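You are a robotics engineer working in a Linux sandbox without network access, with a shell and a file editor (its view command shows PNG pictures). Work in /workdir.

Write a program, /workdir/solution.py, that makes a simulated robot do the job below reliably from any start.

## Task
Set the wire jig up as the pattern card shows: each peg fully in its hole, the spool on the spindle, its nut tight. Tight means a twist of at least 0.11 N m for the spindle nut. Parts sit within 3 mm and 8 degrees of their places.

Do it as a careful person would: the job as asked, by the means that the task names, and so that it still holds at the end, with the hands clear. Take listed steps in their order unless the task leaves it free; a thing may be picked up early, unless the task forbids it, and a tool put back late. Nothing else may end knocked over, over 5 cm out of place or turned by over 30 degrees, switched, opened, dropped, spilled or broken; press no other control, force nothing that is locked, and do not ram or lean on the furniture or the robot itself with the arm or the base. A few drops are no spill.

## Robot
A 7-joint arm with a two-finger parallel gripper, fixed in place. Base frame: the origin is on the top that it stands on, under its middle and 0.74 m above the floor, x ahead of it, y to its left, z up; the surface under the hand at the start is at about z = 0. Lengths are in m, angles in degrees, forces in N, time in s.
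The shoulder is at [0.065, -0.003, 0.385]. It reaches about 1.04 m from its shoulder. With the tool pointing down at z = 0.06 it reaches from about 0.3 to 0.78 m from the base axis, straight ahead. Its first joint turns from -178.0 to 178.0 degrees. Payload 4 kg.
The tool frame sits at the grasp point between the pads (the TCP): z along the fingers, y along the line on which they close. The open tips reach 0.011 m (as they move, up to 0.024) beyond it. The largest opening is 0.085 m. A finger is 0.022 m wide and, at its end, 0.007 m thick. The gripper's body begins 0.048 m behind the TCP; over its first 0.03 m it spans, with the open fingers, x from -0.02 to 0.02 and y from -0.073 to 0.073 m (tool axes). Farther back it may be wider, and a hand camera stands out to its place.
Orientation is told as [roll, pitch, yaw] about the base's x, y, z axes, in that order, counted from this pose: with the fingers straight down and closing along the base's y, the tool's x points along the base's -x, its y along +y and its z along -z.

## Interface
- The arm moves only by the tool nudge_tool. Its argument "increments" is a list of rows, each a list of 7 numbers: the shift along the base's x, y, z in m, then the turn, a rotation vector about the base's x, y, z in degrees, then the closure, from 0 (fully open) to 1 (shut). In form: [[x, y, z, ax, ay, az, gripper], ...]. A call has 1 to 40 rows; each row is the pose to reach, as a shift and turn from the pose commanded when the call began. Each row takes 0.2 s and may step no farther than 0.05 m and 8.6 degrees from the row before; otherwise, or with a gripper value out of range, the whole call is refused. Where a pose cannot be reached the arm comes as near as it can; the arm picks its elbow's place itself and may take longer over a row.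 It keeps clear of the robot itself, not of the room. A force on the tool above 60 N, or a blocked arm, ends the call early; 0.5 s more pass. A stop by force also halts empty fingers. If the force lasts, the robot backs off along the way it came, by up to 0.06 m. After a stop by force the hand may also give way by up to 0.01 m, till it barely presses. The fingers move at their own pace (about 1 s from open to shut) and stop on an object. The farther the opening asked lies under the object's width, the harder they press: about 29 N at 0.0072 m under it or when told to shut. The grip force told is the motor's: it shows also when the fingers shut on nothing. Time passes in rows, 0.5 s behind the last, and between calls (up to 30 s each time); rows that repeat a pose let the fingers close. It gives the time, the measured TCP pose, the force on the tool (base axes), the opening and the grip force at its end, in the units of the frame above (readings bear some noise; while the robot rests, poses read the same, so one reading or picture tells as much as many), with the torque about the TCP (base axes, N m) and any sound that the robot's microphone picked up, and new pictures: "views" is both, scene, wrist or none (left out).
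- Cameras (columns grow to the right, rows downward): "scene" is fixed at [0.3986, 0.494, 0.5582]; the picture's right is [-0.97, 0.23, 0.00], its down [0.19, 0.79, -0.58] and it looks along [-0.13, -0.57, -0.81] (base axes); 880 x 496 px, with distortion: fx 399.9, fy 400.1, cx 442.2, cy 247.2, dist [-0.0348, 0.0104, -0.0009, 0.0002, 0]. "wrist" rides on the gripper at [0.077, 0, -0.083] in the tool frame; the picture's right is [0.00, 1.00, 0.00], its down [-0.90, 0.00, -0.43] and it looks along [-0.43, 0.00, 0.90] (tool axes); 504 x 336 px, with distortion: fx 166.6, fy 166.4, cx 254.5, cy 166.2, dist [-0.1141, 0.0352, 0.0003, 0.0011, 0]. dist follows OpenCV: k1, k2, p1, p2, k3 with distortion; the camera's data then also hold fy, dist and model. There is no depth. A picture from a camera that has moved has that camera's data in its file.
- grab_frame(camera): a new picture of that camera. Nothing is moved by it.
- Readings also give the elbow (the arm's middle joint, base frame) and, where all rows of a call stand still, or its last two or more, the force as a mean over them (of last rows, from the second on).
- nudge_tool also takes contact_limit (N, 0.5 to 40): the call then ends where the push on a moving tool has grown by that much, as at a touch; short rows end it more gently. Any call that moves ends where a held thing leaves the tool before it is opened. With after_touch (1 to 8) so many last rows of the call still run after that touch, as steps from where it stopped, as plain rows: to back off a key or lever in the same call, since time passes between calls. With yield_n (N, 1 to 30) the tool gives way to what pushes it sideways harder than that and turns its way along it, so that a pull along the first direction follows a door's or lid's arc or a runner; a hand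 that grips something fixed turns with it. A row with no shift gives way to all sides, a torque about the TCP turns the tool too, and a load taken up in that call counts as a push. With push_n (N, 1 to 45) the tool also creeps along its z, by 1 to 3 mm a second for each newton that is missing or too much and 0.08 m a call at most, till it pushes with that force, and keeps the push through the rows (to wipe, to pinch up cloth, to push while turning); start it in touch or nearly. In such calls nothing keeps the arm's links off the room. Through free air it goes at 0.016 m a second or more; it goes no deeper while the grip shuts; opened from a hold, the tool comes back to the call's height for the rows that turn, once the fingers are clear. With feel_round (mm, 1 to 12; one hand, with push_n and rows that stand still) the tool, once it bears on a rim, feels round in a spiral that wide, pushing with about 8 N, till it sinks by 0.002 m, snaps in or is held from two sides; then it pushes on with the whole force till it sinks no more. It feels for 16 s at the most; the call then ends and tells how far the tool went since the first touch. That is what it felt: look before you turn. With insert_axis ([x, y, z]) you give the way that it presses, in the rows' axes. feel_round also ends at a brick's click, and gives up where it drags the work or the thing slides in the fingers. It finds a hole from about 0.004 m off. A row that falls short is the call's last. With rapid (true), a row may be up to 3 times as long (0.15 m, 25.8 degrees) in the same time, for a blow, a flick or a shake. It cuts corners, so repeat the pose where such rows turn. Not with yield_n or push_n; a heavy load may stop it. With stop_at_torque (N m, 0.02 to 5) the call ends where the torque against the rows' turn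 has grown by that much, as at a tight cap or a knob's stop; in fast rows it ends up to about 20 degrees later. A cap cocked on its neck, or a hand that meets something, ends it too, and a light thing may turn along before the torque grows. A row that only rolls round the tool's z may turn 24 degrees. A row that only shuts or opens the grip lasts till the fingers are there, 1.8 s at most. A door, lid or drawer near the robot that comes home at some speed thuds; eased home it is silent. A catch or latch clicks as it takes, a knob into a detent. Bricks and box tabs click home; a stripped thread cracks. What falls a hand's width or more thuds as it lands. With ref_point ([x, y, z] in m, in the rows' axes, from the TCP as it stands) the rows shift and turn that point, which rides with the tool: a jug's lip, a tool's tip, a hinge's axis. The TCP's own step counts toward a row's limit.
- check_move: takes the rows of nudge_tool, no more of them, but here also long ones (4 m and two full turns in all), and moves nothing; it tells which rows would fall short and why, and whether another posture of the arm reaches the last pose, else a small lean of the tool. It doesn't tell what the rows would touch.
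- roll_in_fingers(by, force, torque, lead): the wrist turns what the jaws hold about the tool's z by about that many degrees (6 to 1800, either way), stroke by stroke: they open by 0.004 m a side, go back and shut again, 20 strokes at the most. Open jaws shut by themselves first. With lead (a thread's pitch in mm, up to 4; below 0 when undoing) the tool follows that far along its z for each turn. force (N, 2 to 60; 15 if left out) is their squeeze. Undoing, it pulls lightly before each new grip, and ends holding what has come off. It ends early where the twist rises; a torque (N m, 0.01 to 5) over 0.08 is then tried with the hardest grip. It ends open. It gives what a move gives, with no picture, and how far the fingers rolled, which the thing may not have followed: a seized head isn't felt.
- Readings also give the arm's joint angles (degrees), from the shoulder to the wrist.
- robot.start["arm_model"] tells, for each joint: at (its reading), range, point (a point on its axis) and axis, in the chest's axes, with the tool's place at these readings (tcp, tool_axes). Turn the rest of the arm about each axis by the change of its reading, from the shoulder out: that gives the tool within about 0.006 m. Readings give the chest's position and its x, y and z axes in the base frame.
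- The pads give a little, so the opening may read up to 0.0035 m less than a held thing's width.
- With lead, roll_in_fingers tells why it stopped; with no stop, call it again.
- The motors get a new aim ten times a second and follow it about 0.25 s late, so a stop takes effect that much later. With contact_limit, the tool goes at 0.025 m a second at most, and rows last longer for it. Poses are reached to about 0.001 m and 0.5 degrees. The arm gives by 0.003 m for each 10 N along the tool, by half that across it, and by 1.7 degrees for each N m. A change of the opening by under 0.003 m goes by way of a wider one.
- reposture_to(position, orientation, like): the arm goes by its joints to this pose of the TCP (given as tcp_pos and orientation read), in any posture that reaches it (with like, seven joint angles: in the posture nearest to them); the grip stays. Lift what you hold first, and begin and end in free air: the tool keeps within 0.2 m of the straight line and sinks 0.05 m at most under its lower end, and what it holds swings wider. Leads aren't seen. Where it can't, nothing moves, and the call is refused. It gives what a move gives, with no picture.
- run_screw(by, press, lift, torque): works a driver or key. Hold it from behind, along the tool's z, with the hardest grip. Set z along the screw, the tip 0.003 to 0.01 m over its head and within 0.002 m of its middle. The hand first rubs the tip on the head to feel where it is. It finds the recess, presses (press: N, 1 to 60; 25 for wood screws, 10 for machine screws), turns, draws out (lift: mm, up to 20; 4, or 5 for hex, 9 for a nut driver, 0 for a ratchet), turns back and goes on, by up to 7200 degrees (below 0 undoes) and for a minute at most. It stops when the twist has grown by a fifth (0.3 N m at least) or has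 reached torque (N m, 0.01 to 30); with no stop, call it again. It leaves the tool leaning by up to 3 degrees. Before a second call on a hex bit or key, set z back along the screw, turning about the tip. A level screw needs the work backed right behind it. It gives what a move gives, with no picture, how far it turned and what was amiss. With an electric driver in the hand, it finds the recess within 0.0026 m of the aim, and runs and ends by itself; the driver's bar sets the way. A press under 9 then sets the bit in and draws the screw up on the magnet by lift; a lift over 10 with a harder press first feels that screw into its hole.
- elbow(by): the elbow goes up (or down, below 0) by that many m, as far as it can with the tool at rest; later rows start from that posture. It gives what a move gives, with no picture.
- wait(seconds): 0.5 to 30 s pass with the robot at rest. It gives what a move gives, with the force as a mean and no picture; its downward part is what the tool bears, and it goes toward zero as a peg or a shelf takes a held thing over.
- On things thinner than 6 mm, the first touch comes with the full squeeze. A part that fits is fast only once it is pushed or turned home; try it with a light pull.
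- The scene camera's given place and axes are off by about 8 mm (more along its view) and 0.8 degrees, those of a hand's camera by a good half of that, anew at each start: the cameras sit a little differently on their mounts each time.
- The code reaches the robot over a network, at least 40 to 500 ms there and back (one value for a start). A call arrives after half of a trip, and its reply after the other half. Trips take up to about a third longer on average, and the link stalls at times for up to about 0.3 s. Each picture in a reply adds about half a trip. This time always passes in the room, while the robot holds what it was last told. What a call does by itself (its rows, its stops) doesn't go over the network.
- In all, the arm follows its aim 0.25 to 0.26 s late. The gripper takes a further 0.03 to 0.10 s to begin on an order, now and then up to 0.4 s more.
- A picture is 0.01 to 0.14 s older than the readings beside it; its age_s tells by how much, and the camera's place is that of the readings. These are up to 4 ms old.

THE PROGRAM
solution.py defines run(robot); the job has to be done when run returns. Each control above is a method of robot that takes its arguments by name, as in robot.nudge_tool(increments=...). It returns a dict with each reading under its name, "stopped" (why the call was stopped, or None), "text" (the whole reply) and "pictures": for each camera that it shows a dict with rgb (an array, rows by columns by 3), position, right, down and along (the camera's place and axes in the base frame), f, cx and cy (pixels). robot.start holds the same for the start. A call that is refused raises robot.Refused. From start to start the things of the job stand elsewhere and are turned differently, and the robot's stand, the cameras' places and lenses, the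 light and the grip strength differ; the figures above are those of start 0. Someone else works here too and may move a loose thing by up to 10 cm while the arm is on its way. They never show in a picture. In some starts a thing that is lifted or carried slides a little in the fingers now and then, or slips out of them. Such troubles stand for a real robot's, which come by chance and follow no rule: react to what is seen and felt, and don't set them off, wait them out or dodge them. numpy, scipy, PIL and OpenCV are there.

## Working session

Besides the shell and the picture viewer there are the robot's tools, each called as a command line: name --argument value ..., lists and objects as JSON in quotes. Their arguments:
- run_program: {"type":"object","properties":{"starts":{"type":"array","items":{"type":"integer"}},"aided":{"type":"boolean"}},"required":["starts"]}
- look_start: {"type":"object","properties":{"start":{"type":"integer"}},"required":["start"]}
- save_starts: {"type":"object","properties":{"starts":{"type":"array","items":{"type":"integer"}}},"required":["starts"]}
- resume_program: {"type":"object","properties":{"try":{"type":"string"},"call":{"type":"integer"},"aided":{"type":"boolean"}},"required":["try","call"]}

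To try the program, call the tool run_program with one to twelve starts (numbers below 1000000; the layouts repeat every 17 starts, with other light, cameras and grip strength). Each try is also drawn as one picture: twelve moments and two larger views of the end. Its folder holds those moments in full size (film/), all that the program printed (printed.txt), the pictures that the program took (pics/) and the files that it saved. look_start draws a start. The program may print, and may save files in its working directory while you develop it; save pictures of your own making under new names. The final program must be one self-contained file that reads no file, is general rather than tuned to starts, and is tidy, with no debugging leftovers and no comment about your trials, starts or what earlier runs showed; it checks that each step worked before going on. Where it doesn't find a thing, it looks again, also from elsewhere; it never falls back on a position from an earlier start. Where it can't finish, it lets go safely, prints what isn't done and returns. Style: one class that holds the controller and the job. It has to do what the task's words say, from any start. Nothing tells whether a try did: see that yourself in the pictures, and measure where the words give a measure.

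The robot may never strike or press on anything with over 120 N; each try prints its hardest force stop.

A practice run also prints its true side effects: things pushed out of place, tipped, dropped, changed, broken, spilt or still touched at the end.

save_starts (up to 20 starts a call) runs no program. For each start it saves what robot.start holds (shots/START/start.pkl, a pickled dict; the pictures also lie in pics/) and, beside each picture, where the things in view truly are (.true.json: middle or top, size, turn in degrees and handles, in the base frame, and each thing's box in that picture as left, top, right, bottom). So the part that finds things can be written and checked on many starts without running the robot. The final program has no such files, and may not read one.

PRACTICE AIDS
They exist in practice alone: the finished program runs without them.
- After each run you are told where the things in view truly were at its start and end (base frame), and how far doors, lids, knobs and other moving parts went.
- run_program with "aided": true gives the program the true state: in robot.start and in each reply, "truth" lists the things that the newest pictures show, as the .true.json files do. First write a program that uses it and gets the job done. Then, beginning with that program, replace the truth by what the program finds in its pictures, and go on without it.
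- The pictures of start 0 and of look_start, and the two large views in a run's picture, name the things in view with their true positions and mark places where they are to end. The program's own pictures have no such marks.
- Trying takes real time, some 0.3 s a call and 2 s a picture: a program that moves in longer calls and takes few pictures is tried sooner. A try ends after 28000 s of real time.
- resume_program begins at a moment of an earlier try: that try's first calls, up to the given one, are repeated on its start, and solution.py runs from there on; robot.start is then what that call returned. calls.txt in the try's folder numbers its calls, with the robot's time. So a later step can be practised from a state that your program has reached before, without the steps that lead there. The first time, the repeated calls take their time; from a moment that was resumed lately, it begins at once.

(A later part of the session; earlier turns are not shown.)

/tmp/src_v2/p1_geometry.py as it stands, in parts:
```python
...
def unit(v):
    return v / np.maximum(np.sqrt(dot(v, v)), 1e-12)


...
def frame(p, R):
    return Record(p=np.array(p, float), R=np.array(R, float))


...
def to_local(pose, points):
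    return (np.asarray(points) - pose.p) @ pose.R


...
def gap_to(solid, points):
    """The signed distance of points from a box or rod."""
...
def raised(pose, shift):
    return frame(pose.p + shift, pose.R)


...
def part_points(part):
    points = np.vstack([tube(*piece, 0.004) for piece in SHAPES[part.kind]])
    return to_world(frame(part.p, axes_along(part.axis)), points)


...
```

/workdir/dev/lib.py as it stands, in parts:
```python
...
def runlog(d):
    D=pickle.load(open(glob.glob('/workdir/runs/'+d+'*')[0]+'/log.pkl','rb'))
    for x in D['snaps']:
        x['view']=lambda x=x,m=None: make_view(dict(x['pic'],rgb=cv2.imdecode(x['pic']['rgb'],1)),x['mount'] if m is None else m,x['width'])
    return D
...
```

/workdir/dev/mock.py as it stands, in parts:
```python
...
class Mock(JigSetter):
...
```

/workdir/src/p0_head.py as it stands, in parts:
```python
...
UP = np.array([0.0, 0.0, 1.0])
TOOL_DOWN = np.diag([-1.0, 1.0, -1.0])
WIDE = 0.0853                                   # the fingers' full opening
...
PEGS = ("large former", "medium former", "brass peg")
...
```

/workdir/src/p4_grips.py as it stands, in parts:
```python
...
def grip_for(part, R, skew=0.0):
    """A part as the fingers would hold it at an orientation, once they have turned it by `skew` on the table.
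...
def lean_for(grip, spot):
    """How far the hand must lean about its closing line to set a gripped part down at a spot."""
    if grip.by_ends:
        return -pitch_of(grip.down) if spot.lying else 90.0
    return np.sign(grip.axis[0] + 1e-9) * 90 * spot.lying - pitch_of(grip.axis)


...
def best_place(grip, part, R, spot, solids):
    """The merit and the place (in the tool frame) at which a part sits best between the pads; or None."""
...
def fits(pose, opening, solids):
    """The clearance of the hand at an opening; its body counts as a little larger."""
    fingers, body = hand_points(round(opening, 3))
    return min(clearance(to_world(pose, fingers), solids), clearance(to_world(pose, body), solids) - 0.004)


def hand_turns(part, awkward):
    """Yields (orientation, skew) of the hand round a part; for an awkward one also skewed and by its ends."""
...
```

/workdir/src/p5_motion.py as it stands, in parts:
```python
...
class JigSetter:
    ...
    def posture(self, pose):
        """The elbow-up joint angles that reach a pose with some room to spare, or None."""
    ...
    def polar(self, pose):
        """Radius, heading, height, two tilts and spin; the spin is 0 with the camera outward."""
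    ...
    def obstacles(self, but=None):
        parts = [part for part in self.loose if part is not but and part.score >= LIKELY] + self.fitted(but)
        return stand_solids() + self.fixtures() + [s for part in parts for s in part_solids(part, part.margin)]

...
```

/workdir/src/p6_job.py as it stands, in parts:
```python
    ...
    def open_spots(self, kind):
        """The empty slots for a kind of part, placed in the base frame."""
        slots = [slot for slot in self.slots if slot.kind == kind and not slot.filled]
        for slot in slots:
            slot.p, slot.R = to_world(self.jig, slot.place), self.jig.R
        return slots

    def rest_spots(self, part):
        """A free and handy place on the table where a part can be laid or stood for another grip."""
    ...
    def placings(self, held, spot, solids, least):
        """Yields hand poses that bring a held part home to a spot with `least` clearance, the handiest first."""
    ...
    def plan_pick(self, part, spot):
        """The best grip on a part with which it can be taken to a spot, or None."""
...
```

```bash
cd /workdir; grep -B14 -A8 -m1 'left the fingers' runs/015_start110/log.txt | cut -c1-250; echo ======; grep -A45 -m1 'insert nut' runs/015_start99/log.txt | grep -v -E '> (touch|bring)' | cut -c1-300; echo =====; cut -c1-330 /tmp/mock_a.txt /tmp/mock_b.txt | grep -c .
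```

```text
 > pick large former[ 783.8 -205.3   10. ] 0.89 large former[-4.   0.  19.5] 0.00 @287/396
    snap 38
    seen_at 0.61 large former
  > touch . 0.0080 @300/409
  < touch 0.0000 F [0.2, -0.5, 0.2] 3s
 < pick None held [-3.7  0.  19.9] pitch 130 w 0.0276 19s
 > set_down @308/415
  > bring lying @308/415
     * elbow {'by': 0.3} [ 775.1 -196.4   90.8] F [0.0, 0.4, -1.4] q [  4.  66.  14.  83. -77. -23.  35.] None ('out of reach, approached as far as the arm can', 'row 1')
     * REFUSED reposture_to it found no way there; nothing moved
     * REFUSED reposture_to it found no way there; nothing moved
     * reposture_to {} [843.2 -10.4 199.7] F [0.1, 0.1, -0.2] q [  3.  54.  10.  79. -72.  10.  34.] None
     * reposture_to {} [803.3 113.8 186.3] F [-0.4, -0.3, 0.2] q [ -0.  58.   5.  66. -52.  43.  14.] the held thing left the tool; the commanded pose is now the measured one ('heard', 'thud, thud, thud')
   > unwind -34.0004 @322/433
   ! unwind the large former left the fingers
  ! bring the large former left the fingers
 ! set_down the large former left the fingers
 > recover @324/435
 > inspect brass peg[ 511.8 -245.9   14. ] 0.69 @326/436
    * elbow {'by': 0.3} [ 553.5 -156.9   67.4] F [0.4, -0.2, -0.1] q [-16.  55.  18.  94. -47.  42. -18.] None ('out of reach, approached as far as the arm can', 'row 1')
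 < inspect brass peg[ 511.6 -246.1   21. ] 0.86 err [ 0.6 -0.1 -0.5] tilt 0/0 29s
 > plan_pick brass peg[ 511.6 -246.1   21. ] 0.86 brass peg in D3 @339/466
 < plan_pick brass peg[-1.   0.  17.2] 0.00  6s
======
 > insert nut tight on the spindle @957/1299
  > line_up nut tight on the spindle @957/1299
   < bring pose[335.6 370.3  75.4][  9.   4. -66.]  3s
     snap 91 in hand err [ 0.4  0.3 -0.4] tilt 0/1
   > locate_jig pose[425.5 356.2 184.8][  30.   19. -147.] @959/1304
   < locate_jig None [410.4 285.   33.7] [ 0.4  0.3 -1.2] 3s
  < line_up True  8s
  < touch 0.0103 F [0.3, -0.1, 0.5] 6s
 < insert True  18s
 > tighten nut tight on the spindle @968/1317
  > screw_down 0.0065 @968/1317
     * roll_in_fingers {'by': 1800.0} [336.9 369.7  87.3] F [-0.1, -1.0, 1.2] q [ 46.  49.  -1.  99. -13.  37. -47.] the grip shut on nothing ('mean force', [0.91, -1.07, 1.46]) ('fingers rolled', 471.0) ('strokes', 5)
  < screw_down False  89s
  > press_home nut tight on the spindle @1028/1406
   < touch 0.0151 F [-0.6, 0.1, 1.3] 4s
  < press_home 0.0051  7s
  < touch -0.0006 F [-0.4, 0.2, 0.0] 2s
  > screw_down 0.0051 @1043/1417
     * roll_in_fingers {'by': 1800.0} [337.5 372.2  88.8] F [0.3, -0.7, 0.5] q [ 51.  50.   6.  98. -21.  40. -66.] the grip shut on nothing ('mean force', [1.25, 0.32, 2.31]) ('fingers rolled', 256.0) ('strokes', 3)
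  < screw_down False  47s
  > press_home nut tight on the spindle @1078/1464
   < touch 0.0145 F [0.3, -0.9, 2.2] 4s
  < press_home 0.0045  7s
  < touch -0.0008 F [0.1, 0.9, 0.3] 2s
  > screw_down 0.0045 @1094/1475
     * roll_in_fingers {'by': 1800.0} [335.7 366.7  84.4] F [0.1, -0.9, 1.2] q [ 43.  48.  -5. 105. -15.  28. -38.] the grip shut on nothing ('mean force', [-0.29, 0.19, 1.09]) ('fingers rolled', 297.0) ('strokes', 5)
  < screw_down False  81s
  > press_home nut tight on the spindle @1162/1556
   < touch 0.0126 F [-1.1, -0.5, 1.2] 4s
  < press_home 0.0026  8s
  < touch -0.0004 F [-0.4, 0.5, -0.6] 2s
 < tighten False  252s
 > recover @1177/1569
 > locate_jig @1180/1571
 < locate_jig None [409.1 288.4  33.9] [ 0.7 -0.7 -1.1] 4s
 > survey @1182/1574
 > survey_jig @1212/1623
 > locate_jig @1236/1651
=====
27
```

View /workdir/runs/015_start110/film.png

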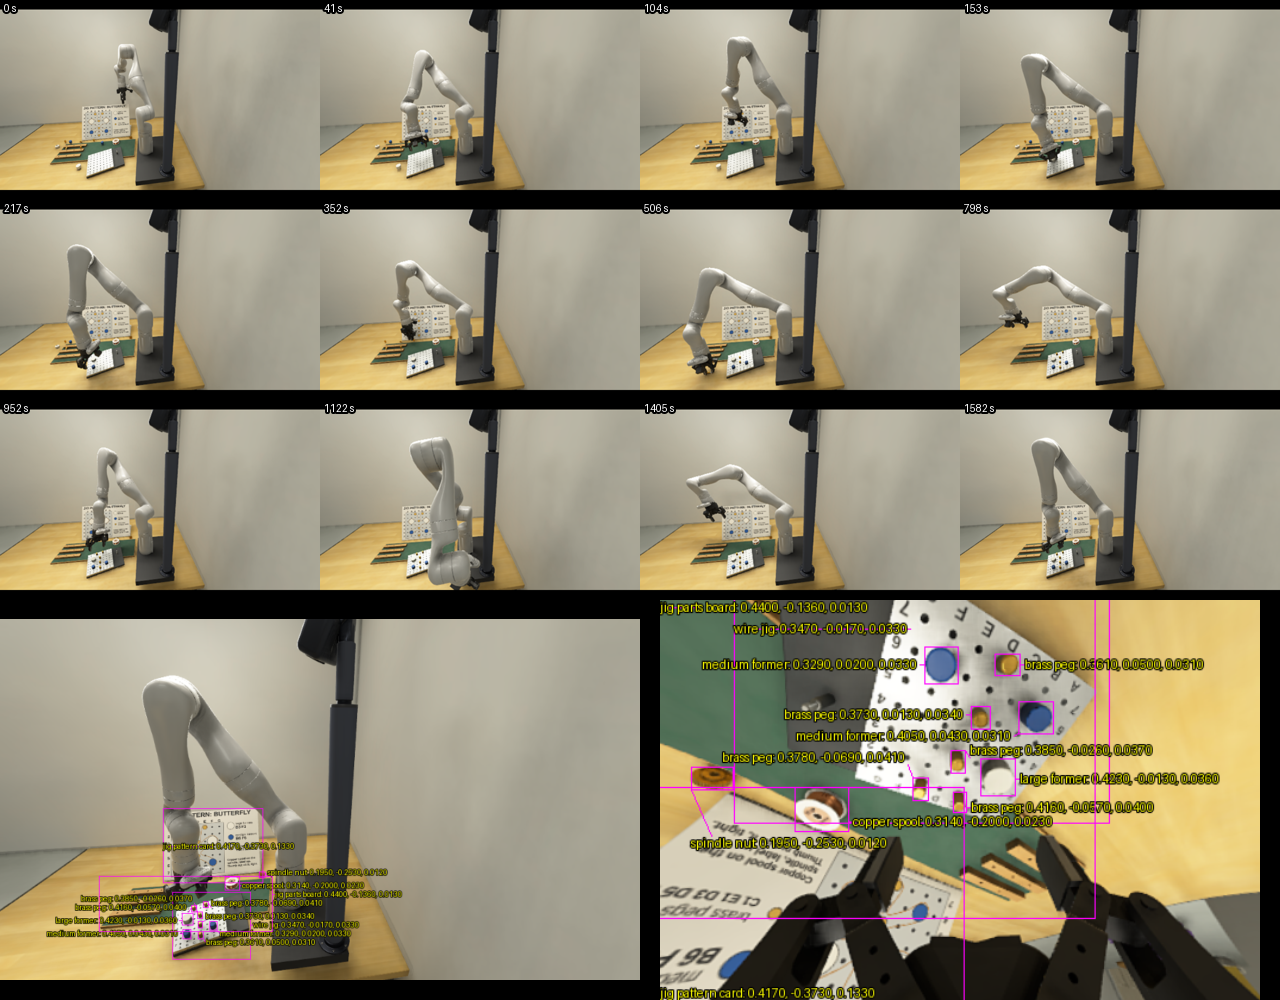

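```bash
cd /workdir && grep -E 'left the|< inspect|> plan_pick|< plan_pick|< survey|no grip' runs/015_start98/log.txt | awk '/left the/{c=26} c-->0' | grep -v '! [a-z_]* the .* left' | cut -c1-190 | head -70; echo; grep -H 'held thing left' runs/01*/log.txt | sed -e 's/F \[.*q \[[^]]*\]//' -e 's/the commanded.*one//' -e 's/  */ /g' | cut -c1-150; grep -H -B1 -E '! [a-z_]* the .* left' runs/01*/log.txt | grep -E '! (pick|insert|set_down)' | cut -c1-100; cat /tmp/mock_a.txt /tmp/mock_b.txt | grep -E 'BAD|\[|views|LIMIT|NOJIG' | cut -c1-420
```

```text
      * nudge_tool {} [497.3 315.3 130.4] F [-0.4, -0.4, -0.5] q [ 42.  46.  -5. 100.  43.  31.  84.] stopped in row 9: the held thing left the tool; the commanded pose is now the measured o
 < inspect brass peg[350.7 320.7  21. ] 0.95 err [-0.3  0.7 -0.5] tilt 0/0 18s
 > plan_pick brass peg[350.7 320.7  21. ] 0.95 brass peg in D5 @401/614
 < plan_pick brass peg[ 0.   0.  16.2] 0.00  1s
 < inspect brass peg[401.9 377.8  21. ] 0.91 err [-0.1 -0.2 -0.5] tilt 0/0 29s
 > plan_pick brass peg[401.9 377.8  21. ] 0.91 brass peg in D7 @490/750
 < plan_pick brass peg[ 0.   0.  16.2] 0.00  1s
 < inspect nut[265.4 112.   21. ] 1.16 err [-0.6 -0.   0. ] tilt 0/0 31s
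 < inspect spool[300.8 -34.4  19.9] 1.12 err [-0.2 -0.4  0.9] tilt 19/19 24s
 < survey None l0.68 b0.43 b0.27 s0.58 n0.80 47s
 < inspect large former[666.6 291.7  10. ] 0.99 err [-0.4 -0.3 -0.5] tilt 180/180 29s
 > plan_pick large former[666.6 291.7  10. ] 0.99 large former in F3 @637/973
 > plan_pick large former[666.6 291.7  10. ] 0.99 lying @637/974
 < plan_pick large former[-4.   0.  18.5] 0.00  3s
 < inspect large former[387.  450.3  14. ] 0.90 err [-1.  -0.2  0. ] tilt 90/90 18s
 > plan_pick large former[387.  450.3  14. ] 0.90 large former in F3 @677/1027
 < plan_pick large former[ 0.   0.  17.5] 0.00  4s
 < inspect brass peg[534.8 582.5   6. ] 0.93 err [-0.5  0.1  0. ] tilt 90/90 34s
 > plan_pick brass peg[534.8 582.5   6. ] 0.93 brass peg in C1 @744/1126
 > plan_pick brass peg[534.8 582.5   6. ] 0.93 brass peg in E1 @744/1129
 > plan_pick brass peg[534.8 582.5   6. ] 0.93 lying @744/1132
 < plan_pick brass peg[ 0.   0.  22.2] 0.00  11s
 < inspect brass peg[265.4 372.3   6. ] 1.00 err [-0.5 -0.2  0. ] tilt 90/90 27s
 > plan_pick brass peg[265.4 372.3   6. ] 1.00 brass peg in C1 @788/1197
 < plan_pick brass peg[ 4.   0.  26.2] 0.00  2s
 < inspect brass peg[616.3 395.   18. ] 1.00 err [-1.4  0.4  0. ] tilt 90/90 27s
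 < inspect nut[265.5 112.4  21. ] 1.03 err [-0.5  0.4  0. ] tilt 0/0 34s
 < survey None l0.35 b0.49 s0.76 49s
 < inspect brass peg[334.7 449.    6. ] 1.07 err [-0.6  0.2  0. ] tilt 90/90 36s
 > plan_pick brass peg[334.7 449.    6. ] 1.07 brass peg in E1 @1124/1700
 < plan_pick brass peg[-5.   0.  25.2] 0.00  5s
 < inspect spool[299.7 -34.4  19.6] 0.85 err [-1.3  0.6  0.6] tilt 21/19 20s
 > plan_pick spool[299.7 -34.4  19.6] 0.85 spool on the spindle @1199/1783
 < plan_pick spool[ 0.   0.  12.8] 0.00  3s
 < survey None n0.82 49s
 < inspect nut[265.3 111.8  21. ] 1.00 err [-0.7 -0.2  0. ] tilt 0/0 23s
 > plan_pick nut[265.3 111.8  21. ] 1.00 nut tight on the spindle @1298/1951
 < plan_pick nut[ 0.   0.  21.7] 0.00  1s
 < survey None n0.65 94s
 < inspect nut[310.1 151.6  17. ] 0.99 err [-0.9  0.6  0. ] tilt 180/180 40s
 > plan_pick nut[310.1 151.6  17. ] 0.99 nut tight on the spindle @1402/2109
 > plan_pick nut[310.1 151.6  17. ] 0.99 standing @1402/2110
 > plan_pick nut[310.1 151.6  17. ] 0.99 lying @1402/2110
 < inspect nut[310.8 151.6  17. ] 1.02 err [-0.2  0.6  0. ] tilt 180/180 18s
 > plan_pick nut[310.8 151.6  17. ] 1.02 nut tight on the spindle @1422/2137
 > plan_pick nut[310.8 151.6  17. ] 1.02 standing @1422/2138
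 > plan_pick nut[310.8 151.6  17. ] 1.02 lying @1422/2138
 < inspect nut[310.3 151.9  17. ] 1.05 err [-0.7  0.9  0. ] tilt 180/180 18s
 > plan_pick nut[310.3 151.9  17. ] 1.05 nut tight on the spindle @1440/2163
 > plan_pick nut[310.3 151.9  17. ] 1.05 standing @1440/2163
 > plan_pick nut[310.3 151.9  17. ] 1.05 lying @1440/2164
 < inspect nut[310.3 151.3  17. ] 1.11 err [-0.7  0.3  0. ] tilt 180/180 23s
 > plan_pick nut[310.3 151.3  17. ] 1.11 nut tight on the spindle @1460/2194
 > plan_pick nut[310.3 151.3  17. ] 1.11 standing @1460/2195
 > plan_pick nut[310.3 151.3  17. ] 1.11 lying @1460/2195
 < inspect nut[309.9 151.4  17. ] 1.11 err [-1.1  0.4  0. ] tilt 180/180 28s
 > plan_pick nut[309.9 151.4  17. ] 1.11 nut tight on the spindle @1480/2230
 > plan_pick nut[309.9 151.4  17. ] 1.11 standing @1480/2231
 > plan_pick nut[309.9 151.4  17. ] 1.11 lying @1480/2232
 < inspect nut[310.2 151.5  17. ] 1.06 err [-0.8  0.5  0. ] tilt 180/180 23s
 > plan_pick nut[310.2 151.5  17. ] 1.06 nut tight on the spindle @1504/2265
 > plan_pick nut[310.2 151.5  17. ] 1.06 standing @1504/2266
 > plan_pick nut[310.2 151.5  17. ] 1.06 lying @1504/2266

runs/012_start56/log.txt: * nudge_tool {} [430.4 348.5 46.4] stopped in row 8: the held thing left the tool; ')
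runs/012_start56/log.txt: * nudge_tool {} [330.6 196.8 95.4] stopped in row 6: the held thing left the tool; ')
runs/012_start65/log.txt: * nudge_tool {} [176.9 477.3 219.4] stopped in row 4: the held thing left the tool; ')
runs/014_start100/log.txt: * nudge_tool {} [636.6 299.2 98.5] stopped in row 6: the held thing left the tool; ')
runs/014_start87/log.txt: * nudge_tool {} [710.7 284.6 44.9] stopped in row 3: the held thing left the tool; ')
runs/015_start110/log.txt: * reposture_to {} [803.3 113.8 186.3] the held thing left the tool; ('heard', 'thud, thud, thud')
runs/015_start92/log.txt: * nudge_tool {} [349.2 52.5 92. ] stopped in row 6: the held thing left the tool; ')
runs/015_start98/log.txt: * nudge_tool {} [497.3 315.3 130.4] stopped in row 9: the held thing left the tool; ')
runs/012_start56/log.txt: ! set_down the spool left the fingers
runs/012_start56/log.txt: ! pick the nut left the fingers
runs/012_start65/log.txt: ! insert the large former left the fingers
runs/013_start70/log.txt: ! insert the large former left the fingers
runs/013_start77/log.txt: ! insert the medium former left the fingers
runs/014_start100/log.txt: ! insert the large former left the fingers
runs/014_start87/log.txt: ! pick the medium former left the fingers
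runs/015_start110/log.txt: ! set_down the large former left the fingers
runs/015_start92/log.txt: ! pick the brass peg left the fingers
runs/015_start98/log.txt: ! insert the brass peg left the fingers
runs/015_start98/log.txt: ! set_down the brass peg left the fingers
runs/015_start98/log.txt: ! insert the nut left the fingers
BAD 3 L13 454s spindle r 0.39 reps 0 b0>-10 m0>0 b0>-10 [no grip was found on the brass peg.] l0>-10 m3>-0 l0>0 b64>-45 b0>0 [no grip was found on the brass peg.] [no grip was found on the brass peg.] [no grip was found on the brass peg.] [no grip was found on the brass peg.] [no grip was found on the brass peg.] [no grip was found on the brass peg.] [no grip was found on the brass peg.] [no grip was found on the bra
OK  7 L16 192s spindle r 0.69 reps 0 [no grip was found on the brass peg.] l0>0 b6>-0 m0>0 b9>-10 l0>0 b0>0 m0>0 b90>-40 b90>0* b90>-45 s0>-10 n0>0
OK  8 L11 147s spindle r 0.47 reps 4 l0>0 b90>-110* b90>-55 LIMIT[ 77.  39.   1. 142.  84.  54. 179.] b90>-90* b90>-45 b0>-10 b0>0 l90>55 m49>-20 m0>0 b0>-10 s0>0 n0>10
OK  9 L6 266s spindle r 0.36 reps 4 b0>-10 b90>40 l90>55 l180>125* l90>40 LIMIT[   9.   25.   15.  140.  125.  -49. -193.] b0>0 b90>-90* b90>-90* b90>-90* b90>-90* b90>-90* b90>-90* b90>50 b0>10 m0>10 m49>10 s0>0 n0>20* n0>0
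BAD 11 L0 268s spindle r 0.50 reps 0 l180>130* l90>-40 b180>135* b90>45 l0>0 b90>-90* b90>-90* b90>-45 m0>0 m0>0 b90>40 b1>0 [no grip was found on the brass peg.] [no grip was found on the brass peg.] [no grip was found on the brass peg.] [no grip was found on the brass peg.] [no grip was found on the brass peg.] [no grip was found on the brass peg.] [no grip was found on the brass peg.] [no grip was found on the bra
OK  12 L10 166s spindle r 0.48 reps 6 b180>140* b90>-55 b0>0 b0>10 b58>-40 l180>-130* l90>-45 m0>0 m90>-110* m90>-90* m90>-50 [medium former in F6: it did not go in.]* m90>-50 [medium former in F6: it did not go in.]* m90>50 b90>40 l0>0 s0>30 n0>30* n0>-0
OK  34 L3 208s spindle r 0.44 reps 7 b0>0 l0>0 b0>0 b180>-130* b90>-55 [brass peg in D7: it did not go in.]* b90>-55 [brass peg in D7: it did not go in.]* b90>-55 [brass peg in D7: it did not go in.]* b90>-55 [brass peg in D7: it did not go in.]* b90>-55 [brass peg in D7: it did not go in.]* b90>-55 [brass peg in D7: it did not go in.]* b90>45 b0>0 l0>0 b0>0 m90>55 m180>130* m90>45 s0>-10 n0>0
OK  38 L3 220s spindle r 0.50 reps 4 b0>0 l90>40 b90>-90* b90>-90* b90>-45 m0>0 m0>0 b0>0 b90>90* b90>90* b90>90* b90>90* b90>-55 LIMIT[ -19.   36.   -3.  141.  -81.   49. -184.] b0>0 l0>0 s90>50 n0>20* n0>-0
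OK  42 L3 111s spindle r 0.40 reps 4 m0>0 b4>-0 b0>0 l0>10 b4>0 b0>0 m90>55 l0>0 b180>-135* b90>-55 LIMIT[ 31.  75.   4.  19.  -4. 121.  -0.] LIMIT[ 68.  39.  -0. 139.  75.  55. 181.] s18>-10 n0>0
OK  45 L15 117s spindle r 0.35 reps 4 b0>0 m0>0 l5>0 l180>140* l90>40 m0>0 b0>0 b4>0 b90>-90* b90>-90* b90>-90* b90>-55 [brass peg in C1: it did not go in.]* b90>-55 [brass peg in C1: it did not go in.]* b90>45 b0>0 s0>0 LIMIT[ -60.   31.  -19.  135.   96.  -34. -202.] n0>10
OK  46 L8 67s spindle r 0.42 reps 1 b0>0 l90>-50 [large former in B3: it did not go in.]* l90>-45 b0>0 m0>0 l0>10 b0>0 b0>0 b0>0 m90>50 s0>10 n0>20* n0>-0
```

```bash
cd /workdir && pkill -f dev/mock.py; cat >> dev/mock.py <<'E'
def why(J,part):
    print('part',part.kind,part.p,part.axis,'board',to_local(J.board,part.p),'jig',to_local(J.jig,part.p),'r',J.polar(frame(part.p,TOOL_DOWN))[0])
    print(' gaps',[(np.round(to_local(J.board,so.p),3),np.round(so.half,3),round(gap_to(so,part_points(part)).min(),4)) for so in J.obstacles(but=part) if gap_to(so,part_points(part)).min()<.04])
    solids=J.obstacles(but=part); nearby=[so for so in solids if gap_to(so,part.p)<.06]
    for spot in J.open_spots(part.kind)[:1]+J.rest_spots(part):
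        n=[0]*6
        for R,skew in hand_turns(part,spot.lying):
            g=grip_for(part,R,skew)
            if abs(lean_for(g,spot))>=spot.lean or g.opening>=WIDE: continue
            n[0]+=1
            if not J.posture(frame(part.p-R[:,2]*.02,R)): continue
            n[1]+=1; pl=best_place(g,part,R,spot,nearby)
            if not pl: continue
            n[2]+=1; g.p=pl[1]; pose=frame(part.p-R@g.p,R); way=unit(UP-R[:,1]*R[2,1])
            if min(fits(raised(pose,way*l),g.opening,solids) for l in (0,.008,.02,.04))<.0008: continue
            n[3]+=1
            if not J.posture(pose) or not J.posture(raised(pose,way*max(.075-part.p[2],.045)/way[2])): continue
            n[4]+=1; n[5]+=bool(next(J.placings(g,spot,solids,.003),None))
        print('  ',spot.name,spot.lying,'lean/posture/place/room/posture/placing',n)
E
cat > /tmp/t6.py <<'E'
exec(open('/workdir/dev/mock.py').read())
for seed in (3,11,7):
    J=Mock(seed)
    for part in list(J.loose):
        if part.kind=='brass peg':
            J.loose=[p for p in J.truth if p is part or p.kind not in PEGS or seed==7]
            if not any(J.plan_pick(part,sp) for sp in J.open_spots(part.kind)[:1]+J.rest_spots(part)[:1]): print(seed); why(J,part)
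D=runlog('015_start98'); J.board,J.card,J.jig=D['board'],D['card'],D['jig']
for s in J.slots[:-1]: s.filled=True
part=Record(kind='nut',p=np.array([.3103,.1515,.017]),axis=UP,margin=.0015,score=1); J.loose=[part]; why(J,part)
E
python /tmp/t6.py; grep -B5 -m1 'no grip\|^ > recover @9' runs/015_start98/log.txt | cut -c1-150; grep -E '< inspect brass' runs/015_start98/log.txt | tail -9
```

```text
3
part brass peg [0.159 0.093 0.006] [ 0.787 -0.617  0.   ] board [ 0.312 -0.09   0.006] jig [ 0.092  0.248 -0.027] r 0.13612895852734724
 gaps [(array([ 0.449, -0.149,  0.052]), array([0.11 , 0.182, 0.052]), np.float64(0.0179)), (array([0.   , 0.   , 0.006]), array([0.29 , 0.095, 0.006]), np.float64(0.0145))]
   brass peg in D3 False lean/posture/place/room/posture/placing [114, 17, 0, 0, 0, 0]
   None True lean/posture/place/room/posture/placing [1752, 696, 1, 0, 0, 0]
   None False lean/posture/place/room/posture/placing [114, 17, 0, 0, 0, 0]
11
part brass peg [0.545 0.249 0.022] [0. 0. 1.] board [-0.121 -0.027  0.022] jig [ 0.11  -0.105 -0.012] r 0.5451683096279804
 gaps [(array([0.   , 0.   , 0.006]), array([0.29 , 0.095, 0.006]), np.float64(-0.0)), (array([-0.192, -0.052,  0.019]), array([0.085, 0.012, 0.007]), np.float64(0.0082)), (array([-0.192, -0.   ,  0.019]), array([0.085, 0.012, 0.007]), np.float64(0.009)), (array([ 0.03 , -0.045,  0.028]), array([0.08 , 0.08 , 0.006]), np.float64(0.0334)), (array([ 0.003, -0.065,  0.017]), array([0.116, 0.083, 0.005]), np.float64(0.0164))]
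   brass peg in D3 False lean/posture/place/room/posture/placing [0, 0, 0, 0, 0, 0]
   None True lean/posture/place/room/posture/placing [240, 124, 0, 0, 0, 0]
   None False lean/posture/place/room/posture/placing [0, 0, 0, 0, 0, 0]
7
part brass peg [0.361 0.263 0.018] [0.975 0.223 0.   ] board [-0.249  0.027  0.018] jig [-0.026 -0.266 -0.016] r 0.3990020704661039
 gaps [(array([0.   , 0.   , 0.006]), array([0.29 , 0.095, 0.006]), np.float64(0.0001)), (array([-0.192,  0.   ,  0.019]), array([0.085, 0.012, 0.007]), np.float64(0.0074)), (array([-0.192,  0.052,  0.019]), array([0.085, 0.012, 0.007]), np.float64(0.0058)), (array([-0.263,  0.017,  0.034]), array([0.006, 0.006, 0.01 ]), np.float64(0.0021)), (array([-0.263,  0.014,  0.019]), array([0.002, 0.002, 0.006]), np.float64(0.0047))]
   brass peg in D3 False lean/posture/place/room/posture/placing [114, 30, 0, 0, 0, 0]
   None True lean/posture/place/room/posture/placing [1752, 871, 0, 0, 0, 0]
   None False lean/posture/place/room/posture/placing [114, 30, 0, 0, 0, 0]
part nut [0.31  0.151 0.017] [0. 0. 1.] board [ 0.165 -0.023  0.017] jig [ 0.163 -0.024 -0.017] r 0.2924752639113264
 gaps [(array([0.   , 0.   , 0.006]), array([0.29 , 0.095, 0.006]), np.float64(0.0)), (array([0.035, 0.   , 0.017]), array([0.116, 0.083, 0.005]), np.float64(0.0008)), (array([0.117, 0.021, 0.033]), array([0.027, 0.027, 0.011]), np.float64(0.0259))]
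   nut tight on the spindle False lean/posture/place/room/posture/placing [0, 0, 0, 0, 0, 0]
   None False lean/posture/place/room/posture/placing [0, 0, 0, 0, 0, 0]
   None True lean/posture/place/room/posture/placing [240, 88, 1, 0, 0, 0]
 > recover @875/1340
 > inspect brass peg[616.2 394.8  18. ] 0.36 @894/1350
 < inspect brass peg[616.7 394.3  18. ] 1.08 err [-1.2 -0.1  0. ] tilt 90/90 28s
 > plan_pick brass peg[616.7 394.3  18. ] 1.08 brass peg in E1 @900/1378
 > plan_pick brass peg[616.7 394.3  18. ] 1.08 lying @900/1379
 > recover @900/1388
 < inspect brass peg[265.4 372.3   6. ] 1.00 err [-0.5 -0.2  0. ] tilt 90/90 27s
 < inspect brass peg[616.3 395.   18. ] 1.00 err [-1.4  0.4  0. ] tilt 90/90 27s
 < inspect brass peg[616.2 394.8  18. ] 1.06 err [-1.4  0.1  0. ] tilt 90/90 23s
 < inspect brass peg[616.7 394.3  18. ] 1.08 err [-1.2 -0.1  0. ] tilt 90/90 28s
 < inspect brass peg[616.4 394.9  18. ] 1.05 err [-1.2  0.3  0. ] tilt 90/90 18s
 < inspect brass peg[617.  395.1  18. ] 1.03 err [-0.8  0.5  0. ] tilt 90/90 16s
 < inspect brass peg[616.9 395.1  18. ] 1.02 err [-0.8  0.6  0. ] tilt 90/90 19s
 < inspect brass peg[617.5 395.1  18. ] 0.98 err [-0.3  0.7  0. ] tilt 90/90 26s
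 < inspect brass peg[334.7 449.    6. ] 1.07 err [-0.6  0.2  0. ] tilt 90/90 36s
```

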